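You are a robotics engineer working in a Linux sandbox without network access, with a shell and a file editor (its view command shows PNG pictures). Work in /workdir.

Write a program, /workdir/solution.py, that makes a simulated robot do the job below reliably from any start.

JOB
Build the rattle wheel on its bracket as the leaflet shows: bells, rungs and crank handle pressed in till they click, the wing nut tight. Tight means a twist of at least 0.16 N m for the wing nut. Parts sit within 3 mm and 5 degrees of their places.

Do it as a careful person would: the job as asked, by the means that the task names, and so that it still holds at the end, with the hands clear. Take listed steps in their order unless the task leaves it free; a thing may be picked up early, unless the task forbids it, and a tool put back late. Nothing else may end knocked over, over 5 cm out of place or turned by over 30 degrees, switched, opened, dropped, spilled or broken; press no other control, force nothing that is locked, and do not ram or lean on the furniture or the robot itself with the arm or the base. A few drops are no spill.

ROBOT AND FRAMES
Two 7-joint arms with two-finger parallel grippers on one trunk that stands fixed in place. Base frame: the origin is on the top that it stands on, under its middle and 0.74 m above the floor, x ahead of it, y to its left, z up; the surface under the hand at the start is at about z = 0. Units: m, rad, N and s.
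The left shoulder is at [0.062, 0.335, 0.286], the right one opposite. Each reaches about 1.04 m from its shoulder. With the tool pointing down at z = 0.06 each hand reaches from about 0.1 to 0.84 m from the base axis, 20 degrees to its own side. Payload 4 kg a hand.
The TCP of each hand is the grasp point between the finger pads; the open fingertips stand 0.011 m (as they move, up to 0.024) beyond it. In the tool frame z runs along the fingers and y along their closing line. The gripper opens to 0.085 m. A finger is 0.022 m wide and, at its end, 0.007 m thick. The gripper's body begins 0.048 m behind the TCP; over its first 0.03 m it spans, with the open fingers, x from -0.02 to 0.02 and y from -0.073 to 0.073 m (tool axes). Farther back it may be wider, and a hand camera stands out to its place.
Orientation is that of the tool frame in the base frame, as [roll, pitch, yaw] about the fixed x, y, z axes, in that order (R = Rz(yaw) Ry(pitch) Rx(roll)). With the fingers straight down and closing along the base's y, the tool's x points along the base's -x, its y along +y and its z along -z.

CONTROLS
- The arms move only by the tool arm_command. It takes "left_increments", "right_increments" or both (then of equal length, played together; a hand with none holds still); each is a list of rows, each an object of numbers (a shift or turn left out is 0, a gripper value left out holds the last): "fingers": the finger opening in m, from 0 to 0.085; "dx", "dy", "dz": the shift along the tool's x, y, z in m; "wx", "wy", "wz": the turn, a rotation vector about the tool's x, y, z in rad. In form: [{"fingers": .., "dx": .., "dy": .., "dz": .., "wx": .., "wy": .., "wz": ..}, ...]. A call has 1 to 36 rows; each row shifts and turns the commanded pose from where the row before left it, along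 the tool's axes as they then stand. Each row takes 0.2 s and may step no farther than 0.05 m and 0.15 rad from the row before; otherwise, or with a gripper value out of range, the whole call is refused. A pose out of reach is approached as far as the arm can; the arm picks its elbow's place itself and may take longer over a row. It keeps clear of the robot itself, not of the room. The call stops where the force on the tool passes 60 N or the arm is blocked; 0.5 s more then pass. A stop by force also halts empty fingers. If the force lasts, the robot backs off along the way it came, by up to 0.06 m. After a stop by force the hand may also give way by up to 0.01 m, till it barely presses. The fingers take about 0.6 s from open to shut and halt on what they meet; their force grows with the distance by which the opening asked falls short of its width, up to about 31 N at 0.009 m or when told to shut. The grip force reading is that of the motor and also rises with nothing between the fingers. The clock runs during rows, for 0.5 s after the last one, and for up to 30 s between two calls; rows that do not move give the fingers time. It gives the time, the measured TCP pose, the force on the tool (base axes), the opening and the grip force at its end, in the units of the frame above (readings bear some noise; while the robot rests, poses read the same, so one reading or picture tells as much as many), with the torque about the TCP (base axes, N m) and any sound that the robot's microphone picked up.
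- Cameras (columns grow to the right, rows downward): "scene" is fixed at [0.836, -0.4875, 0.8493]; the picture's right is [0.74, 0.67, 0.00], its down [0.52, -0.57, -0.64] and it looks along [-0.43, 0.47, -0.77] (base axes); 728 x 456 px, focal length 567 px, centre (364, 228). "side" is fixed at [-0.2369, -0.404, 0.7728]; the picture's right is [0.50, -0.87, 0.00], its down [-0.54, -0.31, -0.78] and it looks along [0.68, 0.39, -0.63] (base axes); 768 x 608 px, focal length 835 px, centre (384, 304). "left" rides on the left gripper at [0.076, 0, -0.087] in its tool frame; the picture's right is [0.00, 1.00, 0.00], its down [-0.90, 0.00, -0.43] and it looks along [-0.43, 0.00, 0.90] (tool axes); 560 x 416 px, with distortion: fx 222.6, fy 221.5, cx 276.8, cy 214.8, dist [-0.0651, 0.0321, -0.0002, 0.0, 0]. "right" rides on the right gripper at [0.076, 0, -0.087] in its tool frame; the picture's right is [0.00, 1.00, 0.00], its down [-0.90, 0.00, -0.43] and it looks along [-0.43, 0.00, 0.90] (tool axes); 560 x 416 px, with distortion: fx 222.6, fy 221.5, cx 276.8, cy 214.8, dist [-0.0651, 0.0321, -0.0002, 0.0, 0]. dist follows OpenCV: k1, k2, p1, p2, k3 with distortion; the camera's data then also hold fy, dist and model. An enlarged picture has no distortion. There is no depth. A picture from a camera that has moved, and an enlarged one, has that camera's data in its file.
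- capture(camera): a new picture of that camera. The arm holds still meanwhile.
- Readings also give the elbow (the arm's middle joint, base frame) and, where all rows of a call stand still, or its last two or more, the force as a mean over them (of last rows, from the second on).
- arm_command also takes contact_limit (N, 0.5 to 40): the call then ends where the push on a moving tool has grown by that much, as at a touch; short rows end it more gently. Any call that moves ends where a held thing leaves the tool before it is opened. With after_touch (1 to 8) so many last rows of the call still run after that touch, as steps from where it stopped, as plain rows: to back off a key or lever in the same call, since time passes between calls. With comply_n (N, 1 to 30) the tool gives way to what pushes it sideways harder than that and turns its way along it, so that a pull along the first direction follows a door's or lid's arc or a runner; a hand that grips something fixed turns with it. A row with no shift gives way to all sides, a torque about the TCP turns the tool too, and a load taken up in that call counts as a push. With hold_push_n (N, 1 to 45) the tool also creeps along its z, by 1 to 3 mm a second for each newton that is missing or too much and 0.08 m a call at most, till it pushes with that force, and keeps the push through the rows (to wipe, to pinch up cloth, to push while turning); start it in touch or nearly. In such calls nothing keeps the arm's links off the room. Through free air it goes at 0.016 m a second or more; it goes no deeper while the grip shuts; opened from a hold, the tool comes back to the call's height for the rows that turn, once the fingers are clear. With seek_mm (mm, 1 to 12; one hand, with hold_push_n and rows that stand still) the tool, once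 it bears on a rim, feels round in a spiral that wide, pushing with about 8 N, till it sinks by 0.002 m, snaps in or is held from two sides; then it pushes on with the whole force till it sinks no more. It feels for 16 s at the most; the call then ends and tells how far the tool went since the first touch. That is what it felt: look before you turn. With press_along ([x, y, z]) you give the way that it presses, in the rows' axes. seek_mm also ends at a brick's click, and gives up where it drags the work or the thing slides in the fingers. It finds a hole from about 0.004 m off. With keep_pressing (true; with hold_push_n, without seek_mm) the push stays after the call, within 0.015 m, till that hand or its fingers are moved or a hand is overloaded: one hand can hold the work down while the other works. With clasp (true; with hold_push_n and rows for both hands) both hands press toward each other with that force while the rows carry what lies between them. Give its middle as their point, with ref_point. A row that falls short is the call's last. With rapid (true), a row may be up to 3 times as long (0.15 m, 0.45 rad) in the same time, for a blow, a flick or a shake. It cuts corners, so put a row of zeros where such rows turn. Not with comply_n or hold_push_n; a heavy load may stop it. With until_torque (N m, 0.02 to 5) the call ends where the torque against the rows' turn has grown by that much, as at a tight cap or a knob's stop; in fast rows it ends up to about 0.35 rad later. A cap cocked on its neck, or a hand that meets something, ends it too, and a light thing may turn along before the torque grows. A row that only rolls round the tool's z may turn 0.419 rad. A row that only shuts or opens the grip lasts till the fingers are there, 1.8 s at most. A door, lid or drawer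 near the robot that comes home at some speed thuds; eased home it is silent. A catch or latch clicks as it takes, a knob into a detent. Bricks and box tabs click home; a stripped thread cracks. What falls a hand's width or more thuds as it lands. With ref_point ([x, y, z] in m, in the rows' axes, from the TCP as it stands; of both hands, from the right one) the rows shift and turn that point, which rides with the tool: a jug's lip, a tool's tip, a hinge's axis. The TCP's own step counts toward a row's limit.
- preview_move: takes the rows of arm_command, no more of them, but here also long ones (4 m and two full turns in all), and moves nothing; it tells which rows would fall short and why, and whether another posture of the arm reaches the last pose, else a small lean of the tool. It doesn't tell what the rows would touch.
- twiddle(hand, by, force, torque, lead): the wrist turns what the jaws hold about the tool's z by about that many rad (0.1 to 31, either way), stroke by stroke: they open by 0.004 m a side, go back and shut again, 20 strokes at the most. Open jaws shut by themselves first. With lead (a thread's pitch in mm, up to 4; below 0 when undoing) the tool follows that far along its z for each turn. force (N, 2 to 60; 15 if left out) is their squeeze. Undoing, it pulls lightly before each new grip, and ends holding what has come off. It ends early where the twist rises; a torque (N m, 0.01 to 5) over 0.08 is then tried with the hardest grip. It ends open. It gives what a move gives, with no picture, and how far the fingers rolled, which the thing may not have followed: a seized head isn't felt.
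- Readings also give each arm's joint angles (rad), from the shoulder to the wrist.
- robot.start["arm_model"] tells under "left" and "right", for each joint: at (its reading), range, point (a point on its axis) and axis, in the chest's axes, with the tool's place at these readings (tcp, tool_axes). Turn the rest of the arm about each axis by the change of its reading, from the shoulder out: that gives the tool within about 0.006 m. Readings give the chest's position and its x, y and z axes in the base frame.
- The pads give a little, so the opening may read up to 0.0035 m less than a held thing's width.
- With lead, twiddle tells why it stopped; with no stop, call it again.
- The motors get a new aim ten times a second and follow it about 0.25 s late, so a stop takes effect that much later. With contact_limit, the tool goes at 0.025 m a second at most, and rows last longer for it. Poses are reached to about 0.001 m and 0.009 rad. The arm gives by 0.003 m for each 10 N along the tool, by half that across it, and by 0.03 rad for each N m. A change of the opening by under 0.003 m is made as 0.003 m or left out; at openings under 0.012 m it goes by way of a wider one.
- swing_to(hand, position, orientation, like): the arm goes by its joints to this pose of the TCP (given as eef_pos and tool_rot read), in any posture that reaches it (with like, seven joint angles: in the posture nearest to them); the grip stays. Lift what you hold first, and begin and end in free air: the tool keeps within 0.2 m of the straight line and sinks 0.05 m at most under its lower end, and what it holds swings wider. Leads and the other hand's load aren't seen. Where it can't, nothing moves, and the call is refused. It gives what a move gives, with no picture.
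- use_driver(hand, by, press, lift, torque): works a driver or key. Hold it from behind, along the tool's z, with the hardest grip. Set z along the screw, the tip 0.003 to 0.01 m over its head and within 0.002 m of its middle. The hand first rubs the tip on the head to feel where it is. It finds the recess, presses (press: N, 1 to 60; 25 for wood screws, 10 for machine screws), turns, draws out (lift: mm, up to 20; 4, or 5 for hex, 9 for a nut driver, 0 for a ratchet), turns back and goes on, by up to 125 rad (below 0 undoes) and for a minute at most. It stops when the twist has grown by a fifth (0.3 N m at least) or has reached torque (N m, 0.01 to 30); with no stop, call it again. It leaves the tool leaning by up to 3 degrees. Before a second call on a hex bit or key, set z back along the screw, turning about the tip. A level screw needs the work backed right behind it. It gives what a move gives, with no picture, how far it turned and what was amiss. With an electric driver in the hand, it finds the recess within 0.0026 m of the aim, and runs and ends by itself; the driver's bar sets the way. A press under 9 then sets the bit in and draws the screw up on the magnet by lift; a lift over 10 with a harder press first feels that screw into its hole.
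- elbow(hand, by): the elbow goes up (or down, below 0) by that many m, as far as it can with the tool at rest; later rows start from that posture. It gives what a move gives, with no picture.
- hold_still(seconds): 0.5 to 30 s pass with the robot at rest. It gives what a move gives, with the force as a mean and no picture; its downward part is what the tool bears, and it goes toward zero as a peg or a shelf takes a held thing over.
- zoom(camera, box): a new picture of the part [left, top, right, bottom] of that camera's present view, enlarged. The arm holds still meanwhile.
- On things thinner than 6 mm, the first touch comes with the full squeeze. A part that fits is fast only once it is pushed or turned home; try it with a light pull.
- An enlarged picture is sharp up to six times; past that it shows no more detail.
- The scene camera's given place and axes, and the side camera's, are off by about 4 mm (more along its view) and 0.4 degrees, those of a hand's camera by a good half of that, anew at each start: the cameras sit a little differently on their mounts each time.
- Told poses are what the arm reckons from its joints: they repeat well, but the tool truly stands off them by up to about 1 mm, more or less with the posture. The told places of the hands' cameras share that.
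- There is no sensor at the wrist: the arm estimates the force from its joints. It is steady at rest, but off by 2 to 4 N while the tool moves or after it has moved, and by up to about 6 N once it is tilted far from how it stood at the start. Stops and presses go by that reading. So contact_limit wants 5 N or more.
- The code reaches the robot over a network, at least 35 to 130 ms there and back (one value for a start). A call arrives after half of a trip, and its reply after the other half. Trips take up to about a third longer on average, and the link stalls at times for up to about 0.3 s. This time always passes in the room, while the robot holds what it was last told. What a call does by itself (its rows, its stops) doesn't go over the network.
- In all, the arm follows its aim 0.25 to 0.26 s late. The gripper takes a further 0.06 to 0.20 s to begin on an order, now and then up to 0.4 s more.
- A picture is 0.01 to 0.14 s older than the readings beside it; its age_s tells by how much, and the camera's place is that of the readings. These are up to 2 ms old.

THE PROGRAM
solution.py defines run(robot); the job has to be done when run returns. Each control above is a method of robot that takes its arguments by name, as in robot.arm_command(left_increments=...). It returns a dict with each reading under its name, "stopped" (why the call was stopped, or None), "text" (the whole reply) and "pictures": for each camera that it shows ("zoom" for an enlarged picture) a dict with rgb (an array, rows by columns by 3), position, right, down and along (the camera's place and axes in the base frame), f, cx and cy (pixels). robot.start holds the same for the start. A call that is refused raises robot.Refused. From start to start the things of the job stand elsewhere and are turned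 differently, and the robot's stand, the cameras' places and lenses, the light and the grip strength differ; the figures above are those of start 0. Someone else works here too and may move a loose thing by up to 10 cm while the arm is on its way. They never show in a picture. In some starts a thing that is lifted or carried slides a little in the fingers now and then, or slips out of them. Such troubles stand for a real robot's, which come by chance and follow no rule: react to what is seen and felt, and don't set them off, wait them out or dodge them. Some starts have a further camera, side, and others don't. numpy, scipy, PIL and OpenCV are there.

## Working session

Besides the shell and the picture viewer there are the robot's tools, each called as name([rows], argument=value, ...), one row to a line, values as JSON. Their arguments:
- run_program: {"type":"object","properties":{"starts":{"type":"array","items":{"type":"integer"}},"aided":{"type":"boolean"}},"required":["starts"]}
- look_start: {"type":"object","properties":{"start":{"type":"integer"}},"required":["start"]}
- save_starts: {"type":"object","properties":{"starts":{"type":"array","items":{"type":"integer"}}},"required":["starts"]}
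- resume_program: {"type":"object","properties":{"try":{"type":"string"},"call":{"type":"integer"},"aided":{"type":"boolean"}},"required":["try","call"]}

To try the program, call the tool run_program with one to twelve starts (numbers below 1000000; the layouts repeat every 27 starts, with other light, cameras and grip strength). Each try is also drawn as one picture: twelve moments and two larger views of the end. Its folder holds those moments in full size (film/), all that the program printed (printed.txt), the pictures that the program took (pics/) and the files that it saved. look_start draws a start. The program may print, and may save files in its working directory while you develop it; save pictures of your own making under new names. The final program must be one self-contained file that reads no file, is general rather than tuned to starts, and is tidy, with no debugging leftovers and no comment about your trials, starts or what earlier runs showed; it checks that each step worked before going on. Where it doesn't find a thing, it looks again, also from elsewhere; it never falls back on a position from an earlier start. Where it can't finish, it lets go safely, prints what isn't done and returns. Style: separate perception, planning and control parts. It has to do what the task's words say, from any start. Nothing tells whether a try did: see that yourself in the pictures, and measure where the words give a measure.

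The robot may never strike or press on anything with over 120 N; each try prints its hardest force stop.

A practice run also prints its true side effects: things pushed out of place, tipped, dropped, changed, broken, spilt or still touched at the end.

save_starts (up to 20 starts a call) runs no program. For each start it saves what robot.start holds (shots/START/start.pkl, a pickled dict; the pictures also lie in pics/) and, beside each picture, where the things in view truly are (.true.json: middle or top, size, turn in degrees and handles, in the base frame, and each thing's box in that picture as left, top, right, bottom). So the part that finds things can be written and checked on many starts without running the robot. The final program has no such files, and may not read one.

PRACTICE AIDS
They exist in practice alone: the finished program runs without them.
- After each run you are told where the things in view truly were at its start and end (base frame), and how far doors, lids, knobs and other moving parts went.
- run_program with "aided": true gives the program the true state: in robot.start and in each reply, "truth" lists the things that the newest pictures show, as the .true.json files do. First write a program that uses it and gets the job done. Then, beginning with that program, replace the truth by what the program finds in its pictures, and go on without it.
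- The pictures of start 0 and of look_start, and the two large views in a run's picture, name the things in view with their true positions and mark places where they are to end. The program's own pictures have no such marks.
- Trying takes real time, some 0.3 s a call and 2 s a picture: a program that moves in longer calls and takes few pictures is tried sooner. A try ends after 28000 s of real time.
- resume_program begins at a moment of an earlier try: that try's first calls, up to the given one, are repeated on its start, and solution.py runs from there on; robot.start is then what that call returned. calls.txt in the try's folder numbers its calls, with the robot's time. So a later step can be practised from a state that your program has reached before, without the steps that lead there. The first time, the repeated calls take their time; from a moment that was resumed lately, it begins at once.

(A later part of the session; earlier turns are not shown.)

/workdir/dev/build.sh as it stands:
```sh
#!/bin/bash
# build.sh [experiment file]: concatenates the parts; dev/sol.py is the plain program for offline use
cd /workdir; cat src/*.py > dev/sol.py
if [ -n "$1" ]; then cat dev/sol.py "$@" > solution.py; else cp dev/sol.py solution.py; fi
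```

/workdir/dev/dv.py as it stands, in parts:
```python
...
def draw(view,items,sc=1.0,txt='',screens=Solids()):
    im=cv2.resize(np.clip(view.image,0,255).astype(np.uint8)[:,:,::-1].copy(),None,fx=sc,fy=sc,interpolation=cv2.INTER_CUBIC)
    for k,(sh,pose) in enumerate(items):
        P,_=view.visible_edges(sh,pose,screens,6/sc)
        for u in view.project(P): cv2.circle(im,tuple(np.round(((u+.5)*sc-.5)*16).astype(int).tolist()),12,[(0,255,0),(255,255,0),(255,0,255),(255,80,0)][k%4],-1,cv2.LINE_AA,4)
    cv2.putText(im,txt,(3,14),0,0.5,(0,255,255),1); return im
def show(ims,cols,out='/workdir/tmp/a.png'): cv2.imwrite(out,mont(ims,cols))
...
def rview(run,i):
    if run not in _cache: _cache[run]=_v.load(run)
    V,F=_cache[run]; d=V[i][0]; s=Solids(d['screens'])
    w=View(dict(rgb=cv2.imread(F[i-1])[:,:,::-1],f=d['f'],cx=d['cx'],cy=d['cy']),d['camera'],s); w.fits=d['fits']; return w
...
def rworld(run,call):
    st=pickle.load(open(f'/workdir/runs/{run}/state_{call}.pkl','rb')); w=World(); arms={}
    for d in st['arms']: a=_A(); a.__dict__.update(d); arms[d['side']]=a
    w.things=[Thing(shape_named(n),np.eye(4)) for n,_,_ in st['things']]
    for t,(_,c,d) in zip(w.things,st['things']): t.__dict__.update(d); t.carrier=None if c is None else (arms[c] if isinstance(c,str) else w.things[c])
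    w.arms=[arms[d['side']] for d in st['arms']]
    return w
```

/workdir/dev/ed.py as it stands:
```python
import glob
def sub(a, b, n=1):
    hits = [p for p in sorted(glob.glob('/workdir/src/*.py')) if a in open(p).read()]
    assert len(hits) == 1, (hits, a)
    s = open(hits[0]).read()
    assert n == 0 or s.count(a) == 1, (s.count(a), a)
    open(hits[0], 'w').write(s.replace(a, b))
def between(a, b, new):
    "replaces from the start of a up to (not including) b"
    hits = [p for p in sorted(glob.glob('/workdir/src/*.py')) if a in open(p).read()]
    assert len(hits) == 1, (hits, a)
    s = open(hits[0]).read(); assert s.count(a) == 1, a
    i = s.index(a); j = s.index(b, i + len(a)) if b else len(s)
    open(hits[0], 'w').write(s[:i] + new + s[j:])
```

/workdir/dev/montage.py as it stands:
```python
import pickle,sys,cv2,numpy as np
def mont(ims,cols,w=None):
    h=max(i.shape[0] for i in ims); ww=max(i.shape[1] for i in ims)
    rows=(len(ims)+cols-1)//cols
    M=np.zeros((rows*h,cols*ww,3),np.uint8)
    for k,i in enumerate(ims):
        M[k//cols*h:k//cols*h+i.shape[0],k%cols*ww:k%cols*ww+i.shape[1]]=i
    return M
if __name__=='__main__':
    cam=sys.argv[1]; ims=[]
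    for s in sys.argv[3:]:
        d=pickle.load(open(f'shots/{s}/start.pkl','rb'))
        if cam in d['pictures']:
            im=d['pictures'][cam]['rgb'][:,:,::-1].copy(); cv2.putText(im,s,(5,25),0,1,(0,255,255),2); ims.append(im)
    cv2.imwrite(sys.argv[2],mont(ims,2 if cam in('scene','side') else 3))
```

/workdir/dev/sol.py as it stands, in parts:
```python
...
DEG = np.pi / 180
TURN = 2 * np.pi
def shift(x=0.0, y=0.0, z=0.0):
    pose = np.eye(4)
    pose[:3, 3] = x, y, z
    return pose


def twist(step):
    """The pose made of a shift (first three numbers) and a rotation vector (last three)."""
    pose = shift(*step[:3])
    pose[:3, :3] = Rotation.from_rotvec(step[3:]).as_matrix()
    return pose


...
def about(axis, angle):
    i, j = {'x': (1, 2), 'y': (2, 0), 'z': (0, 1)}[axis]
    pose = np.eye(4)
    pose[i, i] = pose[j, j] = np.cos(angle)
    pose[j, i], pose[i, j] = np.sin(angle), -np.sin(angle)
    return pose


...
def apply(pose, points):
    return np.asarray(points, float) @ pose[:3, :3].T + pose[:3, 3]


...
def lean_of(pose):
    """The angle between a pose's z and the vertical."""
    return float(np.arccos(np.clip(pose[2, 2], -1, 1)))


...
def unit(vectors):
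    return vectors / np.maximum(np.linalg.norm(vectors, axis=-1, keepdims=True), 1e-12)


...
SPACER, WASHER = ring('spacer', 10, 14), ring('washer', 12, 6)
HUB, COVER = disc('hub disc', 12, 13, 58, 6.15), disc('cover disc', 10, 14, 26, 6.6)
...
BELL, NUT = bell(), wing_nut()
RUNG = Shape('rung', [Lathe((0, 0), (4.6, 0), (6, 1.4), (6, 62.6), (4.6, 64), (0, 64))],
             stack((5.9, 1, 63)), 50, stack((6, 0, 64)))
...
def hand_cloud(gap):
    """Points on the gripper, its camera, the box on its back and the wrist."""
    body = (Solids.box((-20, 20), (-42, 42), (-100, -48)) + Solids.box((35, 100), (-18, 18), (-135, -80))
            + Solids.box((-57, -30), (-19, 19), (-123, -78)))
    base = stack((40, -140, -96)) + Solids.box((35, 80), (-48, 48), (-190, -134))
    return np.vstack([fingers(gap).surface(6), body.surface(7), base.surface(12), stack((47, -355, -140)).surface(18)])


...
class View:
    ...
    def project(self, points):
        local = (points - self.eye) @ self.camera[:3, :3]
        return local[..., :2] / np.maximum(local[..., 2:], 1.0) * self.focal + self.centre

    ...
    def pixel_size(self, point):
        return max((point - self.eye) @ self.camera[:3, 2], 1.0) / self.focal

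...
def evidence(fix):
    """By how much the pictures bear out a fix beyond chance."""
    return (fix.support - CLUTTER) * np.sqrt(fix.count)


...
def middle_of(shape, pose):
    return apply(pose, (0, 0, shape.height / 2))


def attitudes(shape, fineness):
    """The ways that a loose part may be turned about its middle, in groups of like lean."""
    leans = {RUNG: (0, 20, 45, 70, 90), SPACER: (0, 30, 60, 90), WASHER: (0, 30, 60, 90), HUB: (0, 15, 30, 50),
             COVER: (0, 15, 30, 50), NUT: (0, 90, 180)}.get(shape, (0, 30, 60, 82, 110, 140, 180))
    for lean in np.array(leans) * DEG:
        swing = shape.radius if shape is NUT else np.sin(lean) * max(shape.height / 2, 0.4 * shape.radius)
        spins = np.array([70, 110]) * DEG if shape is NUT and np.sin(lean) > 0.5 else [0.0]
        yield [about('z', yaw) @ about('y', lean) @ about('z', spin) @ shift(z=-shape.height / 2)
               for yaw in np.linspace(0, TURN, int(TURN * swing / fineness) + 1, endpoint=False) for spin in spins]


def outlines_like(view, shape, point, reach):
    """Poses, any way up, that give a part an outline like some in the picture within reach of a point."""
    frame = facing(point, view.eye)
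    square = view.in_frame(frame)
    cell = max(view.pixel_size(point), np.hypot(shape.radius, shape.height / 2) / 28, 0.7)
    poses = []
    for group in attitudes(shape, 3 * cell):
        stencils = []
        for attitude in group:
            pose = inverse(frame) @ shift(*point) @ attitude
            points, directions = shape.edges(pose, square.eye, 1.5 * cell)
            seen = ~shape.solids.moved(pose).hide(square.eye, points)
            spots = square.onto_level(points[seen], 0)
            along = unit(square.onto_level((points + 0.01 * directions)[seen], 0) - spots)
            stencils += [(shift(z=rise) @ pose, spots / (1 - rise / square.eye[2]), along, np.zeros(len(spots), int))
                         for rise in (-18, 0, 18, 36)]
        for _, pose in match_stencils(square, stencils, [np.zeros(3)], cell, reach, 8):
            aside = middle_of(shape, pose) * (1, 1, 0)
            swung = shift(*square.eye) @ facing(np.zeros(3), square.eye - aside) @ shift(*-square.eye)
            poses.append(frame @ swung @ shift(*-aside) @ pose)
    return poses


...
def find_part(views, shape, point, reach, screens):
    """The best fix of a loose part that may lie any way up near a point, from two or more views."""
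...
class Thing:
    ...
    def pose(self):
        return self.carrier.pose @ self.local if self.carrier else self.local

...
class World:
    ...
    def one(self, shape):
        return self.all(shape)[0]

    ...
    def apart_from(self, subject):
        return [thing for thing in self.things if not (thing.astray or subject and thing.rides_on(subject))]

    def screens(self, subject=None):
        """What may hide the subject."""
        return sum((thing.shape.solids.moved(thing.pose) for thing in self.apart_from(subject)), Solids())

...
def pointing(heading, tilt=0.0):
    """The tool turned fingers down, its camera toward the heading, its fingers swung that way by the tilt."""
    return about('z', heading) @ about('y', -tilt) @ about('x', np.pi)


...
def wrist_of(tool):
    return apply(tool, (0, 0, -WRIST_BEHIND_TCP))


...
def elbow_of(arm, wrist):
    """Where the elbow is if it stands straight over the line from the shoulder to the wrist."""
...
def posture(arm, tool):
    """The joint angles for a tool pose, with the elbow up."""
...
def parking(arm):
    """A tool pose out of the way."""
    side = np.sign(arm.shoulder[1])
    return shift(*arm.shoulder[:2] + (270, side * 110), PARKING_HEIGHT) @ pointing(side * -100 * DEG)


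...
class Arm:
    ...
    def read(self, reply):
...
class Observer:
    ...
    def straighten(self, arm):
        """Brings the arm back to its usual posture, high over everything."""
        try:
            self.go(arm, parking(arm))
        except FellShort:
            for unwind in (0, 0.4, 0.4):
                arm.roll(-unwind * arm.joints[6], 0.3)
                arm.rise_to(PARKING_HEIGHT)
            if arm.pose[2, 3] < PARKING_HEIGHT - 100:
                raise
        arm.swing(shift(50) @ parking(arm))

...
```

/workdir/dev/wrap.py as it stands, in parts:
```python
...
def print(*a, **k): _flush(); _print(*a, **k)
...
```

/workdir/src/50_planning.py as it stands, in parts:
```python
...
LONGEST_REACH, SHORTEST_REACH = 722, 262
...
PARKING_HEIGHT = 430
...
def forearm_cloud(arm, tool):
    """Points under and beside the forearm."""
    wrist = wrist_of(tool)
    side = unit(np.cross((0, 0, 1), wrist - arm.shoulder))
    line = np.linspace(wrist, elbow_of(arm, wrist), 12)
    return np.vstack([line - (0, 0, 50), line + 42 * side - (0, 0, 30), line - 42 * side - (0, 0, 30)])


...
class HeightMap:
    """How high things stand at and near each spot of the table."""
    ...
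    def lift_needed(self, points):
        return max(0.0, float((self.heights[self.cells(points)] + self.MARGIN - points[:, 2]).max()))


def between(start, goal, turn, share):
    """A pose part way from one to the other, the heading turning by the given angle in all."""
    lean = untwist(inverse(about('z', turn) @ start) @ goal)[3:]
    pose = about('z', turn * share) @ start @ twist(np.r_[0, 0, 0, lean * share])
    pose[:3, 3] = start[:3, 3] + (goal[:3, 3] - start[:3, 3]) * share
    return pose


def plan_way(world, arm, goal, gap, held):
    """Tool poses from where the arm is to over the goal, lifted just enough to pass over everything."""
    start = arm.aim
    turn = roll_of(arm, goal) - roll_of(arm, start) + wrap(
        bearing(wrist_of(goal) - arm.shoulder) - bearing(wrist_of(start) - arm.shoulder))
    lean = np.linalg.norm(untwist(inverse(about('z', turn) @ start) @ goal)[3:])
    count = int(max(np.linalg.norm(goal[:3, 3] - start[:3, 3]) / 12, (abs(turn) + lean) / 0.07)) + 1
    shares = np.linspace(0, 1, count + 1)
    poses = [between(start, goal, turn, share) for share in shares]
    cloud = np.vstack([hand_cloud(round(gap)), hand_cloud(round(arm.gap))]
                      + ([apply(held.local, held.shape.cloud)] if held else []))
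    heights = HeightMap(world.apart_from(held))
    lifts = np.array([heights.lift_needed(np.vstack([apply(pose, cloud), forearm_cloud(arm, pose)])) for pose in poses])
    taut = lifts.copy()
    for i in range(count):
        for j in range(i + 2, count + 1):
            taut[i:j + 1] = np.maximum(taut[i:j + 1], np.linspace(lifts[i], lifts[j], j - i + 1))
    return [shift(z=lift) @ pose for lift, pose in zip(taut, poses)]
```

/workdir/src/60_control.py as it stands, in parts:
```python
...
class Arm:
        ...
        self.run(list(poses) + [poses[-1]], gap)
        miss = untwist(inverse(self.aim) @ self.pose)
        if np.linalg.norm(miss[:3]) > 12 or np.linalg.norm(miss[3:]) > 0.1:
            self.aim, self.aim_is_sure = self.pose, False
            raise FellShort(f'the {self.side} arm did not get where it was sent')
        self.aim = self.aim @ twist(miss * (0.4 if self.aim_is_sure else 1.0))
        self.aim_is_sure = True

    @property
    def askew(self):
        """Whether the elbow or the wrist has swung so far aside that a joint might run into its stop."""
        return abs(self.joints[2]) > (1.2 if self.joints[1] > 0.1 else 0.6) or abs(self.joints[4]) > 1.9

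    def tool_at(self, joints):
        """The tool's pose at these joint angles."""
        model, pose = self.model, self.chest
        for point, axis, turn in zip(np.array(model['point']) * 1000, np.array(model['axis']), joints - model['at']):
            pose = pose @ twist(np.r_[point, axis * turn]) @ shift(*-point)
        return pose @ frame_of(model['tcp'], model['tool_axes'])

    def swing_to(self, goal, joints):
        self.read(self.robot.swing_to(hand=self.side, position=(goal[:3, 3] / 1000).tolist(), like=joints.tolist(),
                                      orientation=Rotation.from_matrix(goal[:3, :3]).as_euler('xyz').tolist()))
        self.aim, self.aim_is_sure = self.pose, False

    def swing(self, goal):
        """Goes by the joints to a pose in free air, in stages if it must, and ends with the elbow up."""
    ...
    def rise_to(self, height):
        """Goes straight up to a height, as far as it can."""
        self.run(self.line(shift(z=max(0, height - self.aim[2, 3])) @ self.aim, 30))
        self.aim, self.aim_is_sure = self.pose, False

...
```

resume_program(try="038_start14", call=393, aided=true)

```text
start 14: the program ran to its end; ended at 1542 s after 247 calls; force stops 0; side effects: none; picture: runs/042_start14/film.png
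truly, at the start (base frame, m): axle spacer middle [0.577, 0.025, 0.027], turned 95.0 degrees; hub disc middle [0.84, 0.07, 0.029], turned -97.0 degrees; cover disc middle [0.932, -0.098, 0.013], turned -51.0 degrees; nylon washer middle [0.527, 0.021, 0.029], turned 95.0 degrees; spool rung middle [0.585, -0.075, 0.037], turned 95.0 degrees; spool rung middle [0.589, -0.125, 0.037], turned 95.0 degrees; spool rung middle [0.535, -0.079, 0.037], turned 95.0 degrees; spool rung middle [0.539, -0.129, 0.037], turned 95.0 degrees; spool rung middle [0.485, -0.083, 0.037], turned 95.0 degrees; spool rung middle [0.49, -0.133, 0.037], turned 95.0 degrees; brass bell middle [0.581, -0.025, 0.034], turned 95.0 degrees; brass bell middle [0.531, -0.029, 0.034], turned 95.0 degrees; crank handle middle [0.481, -0.033, 0.035], turned 95.0 degrees; wing nut middle [0.477, 0.017, 0.03], turned -95.0 degrees; rattle wheel leaflet middle [0.749, -0.295, 0.133], turned 179.0 degrees; parts holder middle [0.533, -0.054, 0.016], turned -175.0 degrees
truly, at the end (base frame, m): hub disc middle [0.7, -0.014, 0.059], turned 1.0 degrees; cover disc middle [0.7, -0.015, 0.102], turned 180.0 degrees; nylon washer middle [0.7, -0.014, 0.118], turned 100.0 degrees; spool rung middle [0.721, 0.024, 0.066], turned -91.0 degrees; spool rung middle [0.744, -0.014, 0.066], turned -88.0 degrees; spool rung middle [0.678, -0.053, 0.066], turned -73.0 degrees; spool rung middle [0.677, 0.024, 0.066], turned -74.0 degrees; spool rung middle [0.722, -0.052, 0.066], turned -163.0 degrees; spool rung middle [0.656, -0.015, 0.066], turned -134.0 degrees; brass bell middle [0.722, -0.001, 0.056], turned -147.0 degrees; crank handle middle [0.482, -0.033, 0.035], turned 95.0 degrees; wing nut middle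 [0.75, -0.036, 0.105], turned -23.0 degrees; parts holder middle [0.534, -0.054, 0.016], turned -175.0 degrees; rattle wheel leaflet middle [0.749, -0.295, 0.133], turned 179.0 degrees; checked napkin middle [0.29, 0.08, 0.001], its own corners [[0.438, 0.23, 0.002], [0.14, 0.23, 0.0], [0.14, -0.07, 0.0], [0.44, -0.07, 0.0]], 100% lying open
Traceback (most recent call last):
<run_path>.Impasse: the wing nut is lost

[]
```

```bash
cd /workdir && grep -v "^  #\|true wheel" runs/042_start14/out.txt | cut -c1-140 | head -70; grep "^  #" runs/042_start14/out.txt | grep -i "stopped\|reach\|swing" | cut -c1-190 | head -30
```

```text
    locate holder pic[1] (534.8 -54.3 0.2 y-175.6 l0.0) sup 0.90 n140 d[-0.4  0.2  0.   0.   0.  -0.1]
    fit cover disc pic[2] (700.5 -14.6 88.3 y149.6 l0.0) sup 0.77 n522 d[ 0.   0.1  0.3  0.   0.  -0.4] best of 72, first 0.77
    fit wing nut pic[3] (700.6 -14.2 128.2 y0.0 l0.0) sup 0.18 n163 d[ 0.   0.3 -0.3  0.   0.   0. ]
    find_part wing nut pic[4, 5, 6] at [701. -15. 138.] -> (645.7 -21.3 96.5 y99.5 l158.3) sup 0.40 n148 ev -0.7 13.7s
      truth wing nut [750. -36. 105.] yaw -23.0 tilt 90
    leads [[733.0, -30.0, 107.0], [845.0, -46.0, 8.0], [663.0, -35.0, 107.0], [677.0, 23.0, 107.0], [682.0, -307.0, 8.0]] 
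    find_part wing nut pic[7, 8, 9] at [733. -30. 107.] -> (756.8 -32.1 92.6 y-123.6 l177.4) sup 0.40 n160 ev -0.7 13.7s
      truth wing nut [750. -36. 105.] yaw -23.0 tilt 90
    find_part wing nut pic[10, 11, 12] at [845. -46.   8.] -> (805.3 -76.2 1.9 y-165.7 l16.8) sup 0.30 n444 ev -3.1 11.2s
      truth wing nut [750. -36. 105.] yaw -23.0 tilt 90
    find_part wing nut pic[13, 14, 15] at [663. -35. 107.] -> (648.7 -10.9 70.8 y-9.1 l87.4) sup 0.31 n162 ev -1.7 14.6s
      truth wing nut [750. -36. 105.] yaw -23.0 tilt 90
    find_part wing nut pic[16, 17, 18] at [677.  23. 107.] -> (634.4 -7.5 84.8 y-70.8 l5.8) sup 0.30 n383 ev -2.8 14.0s
      truth wing nut [750. -36. 105.] yaw -23.0 tilt 90
    find_part wing nut pic[19, 20, 21] at [ 682. -307.    8.] -> (625.6 -257.6 -1.9 y-90.6 l4.8) sup 0.33 n388 ev -2.3 13.3s
      truth wing nut [750. -36. 105.] yaw -23.0 tilt 90
    find_part wing nut pic[24, 25, 26] at [611. -15.   8.] -> (651.6 -36.8 0.6 y-65.4 l5.2) sup 0.40 n297 ev -0.9 12.5s
      truth wing nut [750. -36. 105.] yaw -23.0 tilt 90
    find_part wing nut pic[27, 28, 29] at [ 701. -105.    8.] -> (735.3 -70.3 20.2 y89.7 l80.6) sup 0.37 n235 ev -1.2 11.4s
      truth wing nut [750. -36. 105.] yaw -23.0 tilt 90
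    find_part wing nut pic[30, 31, 32] at [701.  75.   8.] -> (703.8 82.0 -1.5 y0.4 l2.0) sup 0.43 n420 ev -0.4 12.5s
      truth wing nut [750. -36. 105.] yaw -23.0 tilt 90
    find_part wing nut pic[33, 34, 35] at [791. -15.   8.] -> (764.3 0.1 57.5 y72.4 l170.4) sup 0.29 n294 ev -2.7 11.5s
      truth wing nut [750. -36. 105.] yaw -23.0 tilt 90
    find_part wing nut pic[36, 37, 38] at [ 611. -105.   29.] -> (616.0 -106.8 2.9 y-85.9 l4.4) sup 0.42 n329 ev -0.5 14.3s
      truth wing nut [750. -36. 105.] yaw -23.0 tilt 90
    find_part wing nut pic[39, 40, 41] at [611.  75.   8.] -> (616.2 42.8 11.8 y104.5 l92.6) sup 0.32 n265 ev -2.1 13.1s
      truth wing nut [750. -36. 105.] yaw -23.0 tilt 90
    find_part wing nut pic[42, 43, 44] at [ 791. -105.    8.] -> (755.0 -95.9 20.4 y-154.5 l169.4) sup 0.33 n266 ev -2.0 13.4s
      truth wing nut [750. -36. 105.] yaw -23.0 tilt 90
    find_part wing nut pic[45, 46, 47] at [791.  75.   8.] -> (737.1 35.4 36.6 y88.2 l175.8) sup 0.38 n256 ev -1.1 11.4s
      truth wing nut [750. -36. 105.] yaw -23.0 tilt 90
    find_part wing nut pic[48, 49, 50] at [521. -15.  29.] -> (467.1 -21.9 39.4 y89.8 l100.4) sup 0.26 n223 ev -2.9 14.5s
      truth wing nut [750. -36. 105.] yaw -23.0 tilt 90
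    find_part wing nut pic[51, 52, 53] at [ 701. -195.    8.] -> (676.9 -200.5 14.0 y-1.0 l1.2) sup 0.34 n441 ev -2.3 14.3s
      truth wing nut [750. -36. 105.] yaw -23.0 tilt 90
    find_part wing nut pic[54, 55, 56] at [701. 165.   8.] -> (747.7 124.3 22.9 y-179.7 l164.7) sup 0.32 n373 ev -2.5 14.2s
      truth wing nut [750. -36. 105.] yaw -23.0 tilt 90
    find_part wing nut pic[57, 58, 59] at [881. -15.   8.] -> (833.1 8.0 21.6 y-49.8 l170.0) sup 0.25 n379 ev -3.8 12.7s
      truth wing nut [750. -36. 105.] yaw -23.0 tilt 90
    find_part wing nut pic[60, 61, 62] at [ 521. -105.   29.] -> (538.6 -156.7 -1.1 y1.6 l3.2) sup 0.33 n236 ev -1.9 13.9s
      truth wing nut [750. -36. 105.] yaw -23.0 tilt 90
    find_part wing nut pic[63, 64, 65] at [521.  75.   8.] -> (500.5 44.2 1.5 y-175.6 l5.2) sup 0.34 n280 ev -1.8 12.7s
      truth wing nut [750. -36. 105.] yaw -23.0 tilt 90
    find_part wing nut pic[66, 67, 68] at [ 611. -195.    8.] -> (585.6 -154.5 18.1 y-177.1 l172.3) sup 0.45 n218 ev -0.1 14.2s
      truth wing nut [750. -36. 105.] yaw -23.0 tilt 90
    find_part wing nut pic[69, 70, 71] at [611. 165.   8.] -> (616.6 120.5 -0.6 y-178.9 l13.1) sup 0.35 n435 ev -2.1 15.6s
      truth wing nut [750. -36. 105.] yaw -23.0 tilt 90
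    find_part wing nut pic[72, 73, 74] at [ 791. -195.    8.] -> (793.9 -207.9 27.9 y-10.4 l81.7) sup 0.48 n217 ev 0.4 13.4s
      truth wing nut [750. -36. 105.] yaw -23.0 tilt 90
    find_part wing nut pic[75, 76, 77] at [791. 165.   8.] -> (806.8 193.7 -0.6 y-172.1 l10.2) sup 0.28 n406 ev -3.4 12.9s
      truth wing nut [750. -36. 105.] yaw -23.0 tilt 90
    find_part wing nut pic[78, 79, 80] at [ 881. -105.    8.] -> (926.5 -67.8 3.5 y-3.7 l8.9) sup 0.25 n400 ev -4.1 13.1s
      truth wing nut [750. -36. 105.] yaw -23.0 tilt 90
    find_part wing nut pic[81, 82, 83] at [881.  75.   8.] -> (827.7 32.5 -0.4 y-5.4 l16.7) sup 0.27 n403 ev -3.5 12.4s
      truth wing nut [750. -36. 105.] yaw -23.0 tilt 90
    find_part wing nut pic[84, 85, 86] at [ 521. -195.    8.] -> (540.4 -201.8 10.1 y76.0 l84.8) sup 0.42 n228 ev -0.5 13.5s
      truth wing nut [750. -36. 105.] yaw -23.0 tilt 90
    find_part wing nut pic[87, 88, 89] at [521. 165.   8.] -> (556.3 138.7 5.5 y150.9 l85.3) sup 0.22 n376 ev -4.4 15.6s
      truth wing nut [750. -36. 105.] yaw -23.0 tilt 90
    find_part wing nut pic[90, 91] at [ 881. -195.    8.] -> (917.8 -201.3 5.5 y1.5 l18.5) sup 0.45 n238 ev 0.0 7.5s
      truth wing nut [750. -36. 105.] yaw -23.0 tilt 90
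    find_part wing nut pic[92, 93, 94] at [881. 165.   8.] -> (932.8 219.4 19.1 y9.4 l170.3) sup 0.26 n288 ev -3.3 12.7s
      truth wing nut [750. -36. 105.] yaw -23.0 tilt 90
    find_part wing nut pic[95, 96, 97] at [431. -15.   8.] -> (449.2 -52.8 21.0 y75.1 l174.2) sup 0.34 n333 ev -2.1 12.4s
      truth wing nut [750. -36. 105.] yaw -23.0 tilt 90
    find_part wing nut pic[98, 99, 100] at [701. 255.   8.] -> (658.4 268.8 1.9 y0.6 l8.0) sup 0.36 n447 ev -2.0 13.3s
      truth wing nut [750. -36. 105.] yaw -23.0 tilt 90
Traceback (most recent call last):
  File "solution.py", line 2772, in run
  #401 619s r swing_to (377.0 -444.4 429.5 h100 t-0.3) n0  F[0.6, -1.3, -0.9] Tz0.10 g85.1 q3 0.04 q5 -0.00 q7 2.10  
```

```bash
cd /workdir; cat > tmp/t.py <<'E'
import sys; sys.path.insert(0,'/workdir/dev')
from dv import *
V=[rview('042_start14',i) for i in (4,5,6,7,8,9)]
ims=[]
for v in V:
    u=v.project(np.array([[750.,-36,105]]))[0].astype(int); im=np.clip(v.image,0,255).astype(np.uint8)[:,:,::-1]
    im=cv2.copyMakeBorder(im,70,70,70,70,cv2.BORDER_CONSTANT)[max(0,u[1]):u[1]+140,max(0,u[0]):u[0]+140]
    ims.append(cv2.resize(im,None,fx=2.6,fy=2.6,interpolation=cv2.INTER_CUBIC)); print(v.pixel_size(np.array([750.,-36,105])),v.grain,v.eye)
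show(ims,3)
E
python3 tmp/t.py
```

```text
0.43866262290114927 0.6432278156280518 [551.92 -15.1  372.92]
0.4201360282351684 0.7060478925704956 [704.22 -14.57 346.44]
0.413643902395723 0.7990928292274475 [ 701.37 -125.95  314.55]
0.397482797161128 0.7490883469581604 [600.75  43.64 251.05]
0.37292424722540046 0.6683024764060974 [735.51 -29.76 314.8 ]
0.3792251588782316 0.777180552482605 [ 678.73 -128.7   282.23]
```

View /workdir/tmp/a.png

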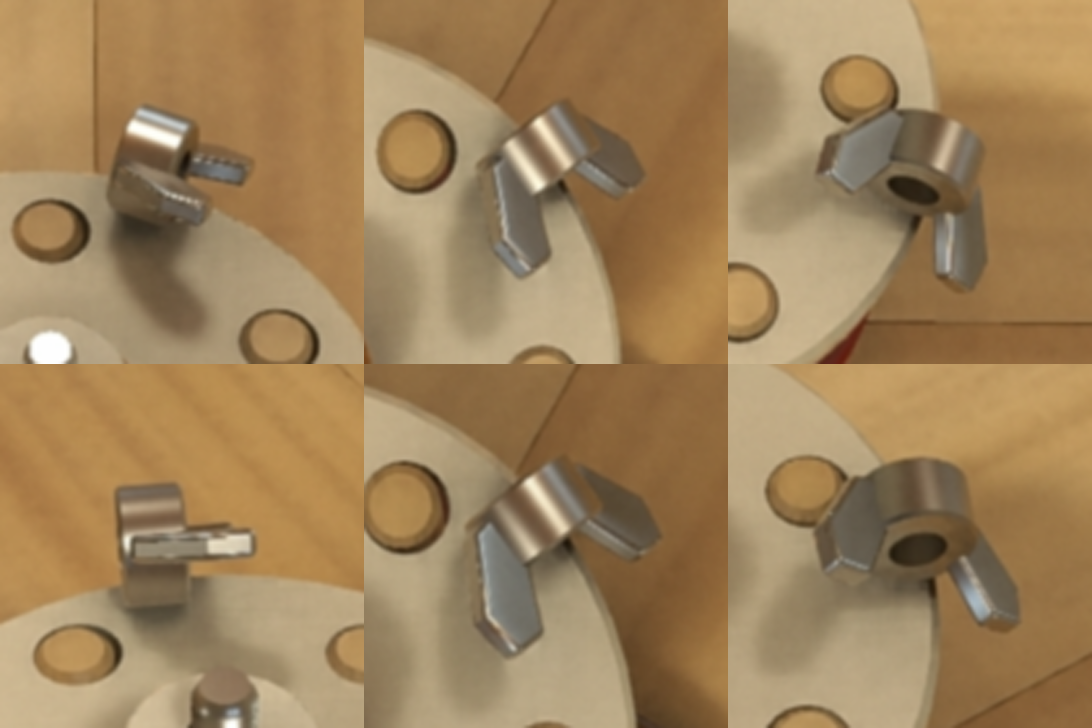

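```bash
cd /workdir && grep "^  #" runs/042_start14/out.txt | sed -E 's/ F\[[^]]*\] Tz[^ ]* g[^ ]*//; s/right hand out of reach, approached as far as the arm can: /OOR /' | awk '{n=substr($1,2)+0} (n>=394&&n<=410)||(n>=457&&n<=461)||(n>=486&&n<=491)||(n>=497&&n<=514)||(n>=576&&n<=579)' | cut -c1-190; grep "^  #" runs/042_start14/out.txt | grep -c "out of reach"
```

```text
  #394 603s r (630.2 -83.9 237.3 h103 t12.1) n12  q3 0.53 q5 -0.59 q7 1.72  
  #398 610s r (565.3 -14.4 259.2 h0 t48.0) n19  q3 1.41 q5 -0.86 q7 0.00  
  #400 614s r (326.2 -444.1 430.5 h100 t0.0) n16  q3 1.06 q5 0.48 q7 1.44  
  #401 619s r swing_to (377.0 -444.4 429.5 h100 t-0.3) n0  q3 0.04 q5 -0.00 q7 2.10  
  #402 623s r (659.0 -38.5 244.0 h30 t14.8) n16  q3 0.05 q5 -0.07 q7 0.11  
  #404 626s r (700.7 -112.8 200.8 h90 t47.9) n13  q3 -0.66 q5 -0.29 q7 1.61  
  #406 644s r (636.4 24.7 143.9 h-30 t61.9) n18  q3 -0.77 q5 -1.36 q7 0.89  
  #408 648s r (690.7 -54.2 212.3 h30 t14.8) n10  q3 -1.63 q5 -1.71 q7 2.70  
  #410 650s r (512.0 -244.5 318.4 h64 t8.0) n17  q3 -2.18 q5 -1.91 q7 3.06  ['OOR row 8 (row 8: joint 6, 7 at its end (1 is at the shoulder); short by 0.008 m and 0.017 rad)']
  #458 842s r (598.5 7.0 121.4 h120 t-21.8) n17  q3 -0.23 q5 0.57 q7 1.16  
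  #460 856s r (619.9 -22.9 130.7 h74 t-21.6) n28  q3 -0.13 q5 0.39 q7 0.75  ['OOR row 7 (row 7: joint 4, 6 at its end (1 is at the shoulder); short by 0.006 m and 0.122 rad)']
  #461 861s r (327.8 -444.2 431.9 h100 t-0.1) n18  q3 0.02 q5 0.00 q7 2.15  
  #486 957s r (568.3 -128.5 135.0 h30 t15.1) n17  q3 0.23 q5 -0.30 q7 0.42  
  #488 959s r (610.7 -78.9 142.5 h90 t-22.1) n10  q3 0.20 q5 0.16 q7 1.02  
  #490 976s r (613.1 -50.9 137.4 h58 t-21.9) n20  q3 0.21 q5 -0.02 q7 0.53  ['OOR row 5 (row 5: joint 6 at its end (1 is at the shoulder); short by 0.007 m and 0.122 rad)']
  #491 980s r (326.3 -443.1 431.1 h100 t-0.2) n17  q3 0.38 q5 0.03 q7 2.11  
  #497 997s r (589.0 88.2 121.3 h150 t-21.7) n21  q3 -0.27 q5 0.64 q7 1.52  
  #499 1012s r (619.3 52.2 138.4 h106 t-21.8) n35  q3 -0.09 q5 0.45 q7 1.18  ['OOR row 6 (row 6: joint 4 at its end (1 is at the shoulder); short by 0.004 m and 0.07 rad)']
  #500 1018s r (328.0 -445.4 431.5 h100 t0.2) n19  q3 0.12 q5 0.00 q7 2.15  
  #501 1019s r swing_to (377.4 -444.1 429.8 h100 t-0.3) n0  q3 0.10 q5 -0.00 q7 2.10  
  #502 1026s r (779.4 -126.0 124.3 h-120 t-22.2) n32  q3 0.36 q5 -0.68 q7 -1.98  
  #504 1028s r (771.2 -127.0 121.6 h-88 t-14.4) n25  q3 0.37 q5 -0.62 q7 -1.74  ['OOR row 6 (row 6: joint 4 at its end (1 is at the shoulder); short by 0.0 m and 0.122 rad)']
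  #505 1034s r (327.4 -444.1 430.2 h100 t0.2) n28  q3 0.23 q5 0.01 q7 2.14  
  #506 1036s r swing_to (377.1 -444.2 429.6 h100 t0.3) n0  q3 0.04 q5 -0.00 q7 2.10  
  #507 1040s r (748.5 -128.3 114.0 h30 t15.1) n18  q3 0.13 q5 -0.21 q7 0.38  
  #509 1043s r (754.6 -115.4 120.8 h75 t1.3) n21  q3 0.10 q5 -0.11 q7 1.02  ['OOR row 8 (row 8: joint 4 at its end (1 is at the shoulder); short by 0.003 m and 0.052 rad)']
  #510 1048s r (327.4 -446.1 428.9 h100 t0.3) n19  q3 0.16 q5 0.01 q7 2.15  
  #511 1049s r swing_to (377.5 -444.2 429.6 h100 t0.1) n0  q3 0.14 q5 -0.01 q7 2.10  
  #512 1053s r (768.6 -91.9 121.9 h150 t-22.2) n18  q3 -0.10 q5 0.45 q7 2.01  
  #514 1068s r (751.0 -68.6 131.0 h128 t-11.9) n29  q3 -0.08 q5 0.28 q7 1.82  ['OOR row 5 (row 5: joint 4 at its end (1 is at the shoulder); short by 0.008 m and 0.105 rad)']
  #577 1322s r (723.9 -156.3 95.5 h-30 t32.0) n5  q3 -0.43 q5 -2.02 q7 1.46  
  #579 1326s r (456.7 -350.0 352.9 h57 t10.7) n21  q3 -2.29 q5 -2.07 q7 3.06  ['OOR row 14 (row 14: joint 6, 7 at its end (1 is at the shoulder); short by 0.004 m and 0.017 ra']
18
```

```bash
cd /workdir && head -2 runs/042_start14/calls.txt; sed -n 404,410p runs/042_start14/calls.txt; cat > tmp/x.py <<'E'

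RESUME, AT = ('039_start14', 364), 406
def experiment(job):
    arm = job.arm
    def tell(): print('   joints', arm.joints, 'want', posture(arm, arm.pose) * arm.senses, 'elbow', job.robot.last['right_elbow'], elbow_of(arm, wrist_of(arm.pose)))
    def up():
        r = job.robot.elbow(hand='right', by=0.3); arm.read(r); arm.aim = arm.pose; tell()
    def go(x, y, z, h, t):
        try: job.go(arm, shift(x, y, z) @ pointing(h * DEG, t * DEG), 85)
        except Setback as e: print(e)
        tell()
    up()
    go(690.7, -54.2, 212.3, 30, 15); up()
    go(700.7, -112.8, 200.8, 90, 48); up()
    go(636.4, 24.7, 143.9, -30, 62); up()
    go(700.7, -112.8, 200.8, 90, 48); up()
    go(565.3, -14.4, 259.2, 0, 48); up()
    go(723.9, -156.3, 95.5, -30, 32); up()
    job.go(arm, parking(arm)); tell(); up()
E
dev/build.sh tmp/x.py dev/wrap.py
```

```text
1 20.5 s arm_command
2 22.9 s arm_command
404 626.0 s arm_command
405 626.0 s zoom
406 644.5 s arm_command
407 644.5 s zoom
408 647.5 s arm_command
409 647.5 s zoom
410 649.7 s arm_command
```

resume_program(try="042_start14", call=406, aided=true)

```text
start 14: the program ran to its end; ended at 681 s after 14 calls; force stops 0; side effects: none; picture: runs/043_start14/film.png
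truly, at the start (base frame, m): axle spacer middle [0.577, 0.025, 0.027], turned 95.0 degrees; hub disc middle [0.84, 0.07, 0.029], turned -97.0 degrees; cover disc middle [0.932, -0.098, 0.013], turned -51.0 degrees; nylon washer middle [0.527, 0.021, 0.029], turned 95.0 degrees; spool rung middle [0.585, -0.075, 0.037], turned 95.0 degrees; spool rung middle [0.589, -0.125, 0.037], turned 95.0 degrees; spool rung middle [0.535, -0.079, 0.037], turned 95.0 degrees; spool rung middle [0.539, -0.129, 0.037], turned 95.0 degrees; spool rung middle [0.485, -0.083, 0.037], turned 95.0 degrees; spool rung middle [0.49, -0.133, 0.037], turned 95.0 degrees; brass bell middle [0.581, -0.025, 0.034], turned 95.0 degrees; brass bell middle [0.531, -0.029, 0.034], turned 95.0 degrees; crank handle middle [0.481, -0.033, 0.035], turned 95.0 degrees; wing nut middle [0.477, 0.017, 0.03], turned -95.0 degrees; rattle wheel leaflet middle [0.749, -0.295, 0.133], turned 179.0 degrees; parts holder middle [0.533, -0.054, 0.016], turned -175.0 degrees
truly, at the end (base frame, m): hub disc middle [0.7, -0.014, 0.059], turned 1.0 degrees; cover disc middle [0.7, -0.015, 0.102], turned 180.0 degrees; nylon washer middle [0.7, -0.014, 0.118], turned 99.0 degrees; spool rung middle [0.721, 0.024, 0.066], turned -91.0 degrees; spool rung middle [0.744, -0.014, 0.066], turned -88.0 degrees; spool rung middle [0.678, -0.053, 0.066], turned -73.0 degrees; spool rung middle [0.677, 0.024, 0.066], turned -74.0 degrees; spool rung middle [0.722, -0.052, 0.066], turned -163.0 degrees; spool rung middle [0.656, -0.015, 0.066], turned -134.0 degrees; brass bell middle [0.722, -0.001, 0.056], turned -147.0 degrees; crank handle middle [0.482, -0.033, 0.035], turned 95.0 degrees; wing nut middle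 [0.75, -0.036, 0.105], turned -23.0 degrees; rattle wheel leaflet middle [0.749, -0.295, 0.133], turned 179.0 degrees
the right arm did not get where it was sent
Traceback (most recent call last):
<run_path>.FellShort: the right arm did not get where it was sent

[]
```

```bash
cd /workdir && sed -E 's/ F\[[^]]*\] Tz[^ ]* g[^ ]*//; s/right hand out of reach, approached as far as the arm can: /OOR /' runs/043_start14/out.txt | cut -c1-230
```

```text
  #407 646s r elbow (636.6 25.3 143.8 h-30 t61.9) n0 by=0.3 q3 -0.30 q5 -1.69 q7 0.88  ['OOR row 1']
   joints [ 0.82  1.07 -0.3   1.25 -1.69 -1.36  0.88] want [ 0.97  1.05  0.    1.24  1.24  1.2  -2.2 ] elbow [0.3162, -0.0661, 0.49] [264.53 -34.45 495.85]
  #408 649s r (690.4 -54.8 211.7 h30 t14.8) n10  q3 -1.45 q5 -1.87 q7 2.72  
   joints [-0.02  1.16 -1.45  0.96 -1.87 -1.48  2.72] want [ 0.4   0.81  0.    0.96 -0.03  1.11  0.13] elbow [0.4421, -0.3469, 0.461] [ 338.65 -214.51  574.63]
  #409 652s r elbow (691.0 -55.0 212.9 h30 t14.9) n0 by=0.3 q3 -0.48 q5 -2.75 q7 3.05  ['OOR row 1']
   joints [ 0.2   0.85 -0.48  0.97 -2.75 -1.13  3.05] want [ 0.4   0.81  0.    0.96 -0.03  1.11  0.13] elbow [0.369, -0.274, 0.5659] [ 338.3  -214.56  574.99]
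  #410 654s r (694.5 -78.8 208.2 h54 t28.2) n13  q3 -1.97 q5 -1.52 q7 3.06  ['OOR row 6 (row 6: joint 7 at its end (1 is at the shoulder); short by 0.004 m and 0.087 rad)']
the right arm did not get where it was sent
   joints [-0.23  1.44 -1.97  1.24 -1.52 -1.5   3.06] want [ 0.24  0.72  0.    1.24 -0.42  0.83  0.93] elbow [0.462, -0.441, 0.3461] [ 326.52 -266.97  601.9 ]
  #411 655s r elbow (694.7 -78.7 208.0 h54 t28.2) n0 by=0.3 q3 -1.94 q5 -1.55 q7 3.06  ['OOR row 1']
   joints [-0.24  1.43 -1.94  1.24 -1.55 -1.48  3.06] want [ 0.24  0.72  0.    1.24 -0.42  0.83  0.93] elbow [0.46, -0.4429, 0.353] [ 326.73 -266.89  601.7 ]
  #412 659s r (636.3 24.9 143.3 h-30 t62.1) n16  q3 -1.14 q5 -1.04 q7 0.98  
   joints [ 0.51  1.36 -1.14  1.24 -1.04 -1.9   0.98] want [ 0.97  1.05  0.    1.24  1.24  1.2  -2.21] elbow [0.4229, -0.139, 0.381] [264.52 -33.78 494.89]
  #413 662s r elbow (635.9 24.9 143.6 h-30 t62.0) n0 by=0.3 q3 -0.13 q5 -1.81 q7 0.90  ['OOR row 1']
   joints [ 0.9   1.05 -0.13  1.26 -1.81 -1.26  0.9 ] want [ 0.97  1.05  0.    1.24  1.23  1.2  -2.2 ] elbow [0.29, -0.047, 0.4973] [264.44 -33.79 494.99]
  #414 666s r (700.4 -113.0 200.2 h90 t48.2) n18  q3 -1.07 q5 0.13 q7 1.39  
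   joints [-0.37  1.19 -1.07  0.95  0.13  1.14  1.39] want [-0.01  0.98  0.    0.96 -0.87  1.33  1.86] elbow [0.4188, -0.479, 0.448] [ 406.28 -339.39  520.47]
  #415 668s r elbow (700.5 -112.7 200.4 h90 t48.2) n0 by=0.3 q3 -0.32 q5 -0.61 q7 1.76  ['OOR row 1']
   joints [-0.15  1.   -0.32  0.97 -0.61  1.24  1.76] want [-0.01  0.98  0.    0.96 -0.87  1.33  1.86] elbow [0.4078, -0.389, 0.5151] [ 406.44 -339.22  520.24]
  #416 672s r (565.2 -14.5 258.7 h-0 t48.0) n13  q3 -0.66 q5 -1.68 q7 1.24  
   joints [ 0.4   0.53 -0.66  1.81 -1.68 -0.94  1.24] want [ 0.86  0.45  0.    1.81  1.21  0.65 -1.79] elbow [0.2559, -0.2549, 0.6508] [ 176.18 -196.61  665.17]
  #417 673s r elbow (565.1 -14.5 259.5 h-0 t48.1) n0 by=0.3 q3 -0.23 q5 -1.83 q7 1.29  ['OOR row 1']
   joints [ 0.69  0.45 -0.23  1.82 -1.83 -0.73  1.29] want [ 0.86  0.45  0.    1.81  1.22  0.65 -1.8 ] elbow [0.2041, -0.2191, 0.6652] [ 175.68 -197.2   665.55]
  #418 676s r (724.3 -156.0 94.9 h-30 t31.7) n9  q3 -0.22 q5 -2.22 q7 1.56  
   joints [ 0.34  0.92 -0.22  1.3  -2.22 -0.82  1.56] want [ 0.46  0.91  0.    1.29  0.7   0.74 -1.46] elbow [0.377, -0.2239, 0.5421] [ 355.49 -187.28  543.46]
  #419 677s r elbow (724.4 -156.0 95.0 h-30 t31.7) n0 by=0.3 q3 -0.22 q5 -2.22 q7 1.56  ['OOR row 1']
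   joints [ 0.34  0.92 -0.22  1.3  -2.22 -0.82  1.56] want [ 0.46  0.91  0.    1.29  0.7   0.74 -1.46] elbow [0.377, -0.2239, 0.5421] [ 355.51 -187.3   543.45]
  #420 681s r (453.2 -348.8 353.8 h58 t10.4) n21  q3 -2.30 q5 -2.08 q7 3.06  ['OOR row 15 (row 15: joint 6, 7 at its end (1 is at the shoulder); short by 0.031 m and 0.14 rad']
Traceback (most recent call last):
  File "solution.py", line 2780, in run
    (_G.get('experiment') or Job.work)(job)
    ~~~~~~~~~~~~~~~~~~~~~~~~~~~~~~~~~~^^^^^
  File "solution.py", line 2644, in experiment
    job.go(arm, parking(arm)); tell(); up()
    ~~~~~~^^^^^^^^^^^^^^^^^^^
  File "solution.py", line 1722, in go
    arm.follow(plan_way(self.world, arm, goal, arm.gap if gap is None else gap, arm.held), goal, gap)
    ~~~~~~~~~~^^^^^^^^^^^^^^^^^^^^^^^^^^^^^^^^^^^^^^^^^^^^^^^^^^^^^^^^^^^^^^^^^^^^^^^^^^^^^^^^^^^^^^^
  File "solution.py", line 1616, in follow
    self.glide(poses, gap)
    ~~~~~~~~~~^^^^^^^^^^^^
  File "solution.py", line 1555, in glide
    raise FellShort(f'the {self.side} arm did not get where it was sent')
<run_path>.FellShort: the right arm did not get where it was sent
```

```bash
cd /workdir && cat > tmp/e.py <<'E'
import sys; sys.path.insert(0,'dev')
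from ed import *
sub('''def plan_way(world, arm, goal, gap, held):''', '''def eased(arm, tool, most):
    """A passing tool pose, swung by up to `most` if that keeps the wrist in reach and from flipping over."""
    side = unit(np.cross((0, 0, 1), wrist_of(tool) - arm.shoulder))

    def swung(angle):
        return twist(np.r_[tool[:3, 3], side * angle]) @ shift(*-tool[:3, 3]) @ tool

    def cost(angle):
        reach = np.linalg.norm(wrist_of(swung(angle)) - arm.shoulder)
        swivel, bend = posture(arm, swung(angle))[4:6]
        return (0.3 * abs(angle) + max(0, reach - LONGEST_REACH, SHORTEST_REACH - reach) / 100
                + max(0, 0.5 - bend * np.cos(swivel) - 0.5 * (bend * np.sin(swivel)) ** 2))

    return swung(min(np.linspace(-most, most, 41), key=cost)) if cost(0) > 0 else tool


def plan_way(world, arm, goal, gap, held):''')
between('''    shares = np.linspace(0, 1, count + 1)
    poses = [between(start, goal, turn, share)''', None, '''    cloud = np.vstack([hand_cloud(round(gap)), hand_cloud(round(arm.gap))]
                      + ([apply(held.local, held.shape.cloud)] if held else []))
    heights = HeightMap(world.apart_from(held))

    def lifted(poses):
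        lifts = [heights.lift_needed(np.vstack([apply(pose, cloud), forearm_cloud(arm, pose)])) for pose in poses]
        taut = np.array(lifts)
        for i, j in itertools.combinations(range(count + 1), 2):
            taut[i:j + 1] = np.maximum(taut[i:j + 1], np.linspace(lifts[i], lifts[j], j - i + 1))
        return [shift(z=lift) @ pose for lift, pose in zip(taut, poses)]

    way = lifted([between(start, goal, turn, share) for share in np.linspace(0, 1, count + 1)])
    return lifted([eased(arm, pose, min(0.06 * min(k, count - k), 0.8)) for k, pose in enumerate(way)])


''')
between('''    @property
    def askew(self):''', "    def tool_at(", '''    @property
    def flipped(self):
        """Whether the wrist is bent the other way than usual."""
        return self.joints[5] < 0

    @property
    def askew(self):
        """Whether the elbow or the wrist has swung so far aside that a joint might run into its stop."""
        return self.flipped or abs(self.joints[2]) > (1.2 if self.joints[1] > 0.1 else 0.6) or abs(self.joints[4]) > 1.9

''')
sub('''        """Brings the arm back to its usual posture, high over everything."""
        try:
            self.go(arm, parking(arm))
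''', '''        """Brings the arm back to its usual posture, high over everything."""
        if arm.flipped:
            arm.rise_to(PARKING_HEIGHT)
        try:
            if not arm.flipped or arm.pose[2, 3] < PARKING_HEIGHT - 50:
                self.go(arm, parking(arm))
''')
between('''def attitudes(shape, fineness):''', "def outlines_like(", '''def attitudes(shape, fineness):
    """The ways that a loose part may be turned about its middle, in groups of like lean."""
    nut_spins = {0: [0], 50: [30, 90, 150], 90: [10, 40, 70, 110, 140, 170], 128: [55, 90, 125], 180: [0]}
    leans = {RUNG: (0, 20, 45, 70, 90), SPACER: (0, 30, 60, 90), WASHER: (0, 30, 60, 90), HUB: (0, 15, 30, 50),
             COVER: (0, 15, 30, 50), NUT: nut_spins}.get(shape, (0, 30, 60, 82, 110, 140, 180))
    for lean in leans:
        swing = 0.8 * shape.radius if shape is NUT else np.sin(lean * DEG) * max(shape.height / 2, 0.4 * shape.radius)
        yield [about('z', yaw) @ about('y', lean * DEG) @ about('z', spin * DEG) @ shift(z=-shape.height / 2)
               for yaw in np.linspace(0, TURN, int(TURN * swing / fineness) + 1, endpoint=False)
               for spin in (nut_spins[lean] if shape is NUT else [0])]


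''')
E
python3 tmp/e.py; tail -c 200 src/50_planning.py | cat -A | tail -4; head -3 src/60_control.py; dev/build.sh; cat > tmp/t.py <<'E'
import sys; sys.path.insert(0,'/workdir/dev')
from dv import *
w=rworld('039_start14',364); w.one(NUT).astray=True
ims=[]
for ids,pt in (((7,8,9),(733,-30,107.)),((4,5,6),(701,-15,138.))):
    V=[rview('042_start14',i) for i in ids]
    t=time.time(); f=find_part(V,NUT,np.array(pt),50,w.screens()); print(middle_of(NUT,f.pose),lean_of(f.pose)/DEG,f.support,f.count,evidence(f),time.time()-t)
    for v in V:
        u=v.project(np.array([[750.,-36,105]]))[0].astype(int)*2; im=draw(v,[(NUT,f.pose)],2.0,'',w.screens())
        ims.append(cv2.copyMakeBorder(im,140,140,140,140,cv2.BORDER_CONSTANT)[max(0,u[1]):u[1]+280,max(0,u[0]):u[0]+280])
show(ims,3)
E
python3 tmp/t.py
```

```text
  way = lifted([between(start, goal, turn, share) for share in np.linspace(0, 1, count + 1)])$
    return lifted([eased(arm, pose, min(0.06 * min(k, count - k), 0.8)) for k, pose in enumerate(way)])$
$
$
# ======================================================================================
# Control: one arm with its gripper and camera
# ======================================================================================
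[762.16 -19.26  77.76] 168.94837717996487 0.4279999606233582 153 -0.27212545835292556 26.44904923439026
[750.73 -36.44 105.48] 89.15908874888595 0.6085584270167987 309 2.787202792481168 27.144989490509033
```

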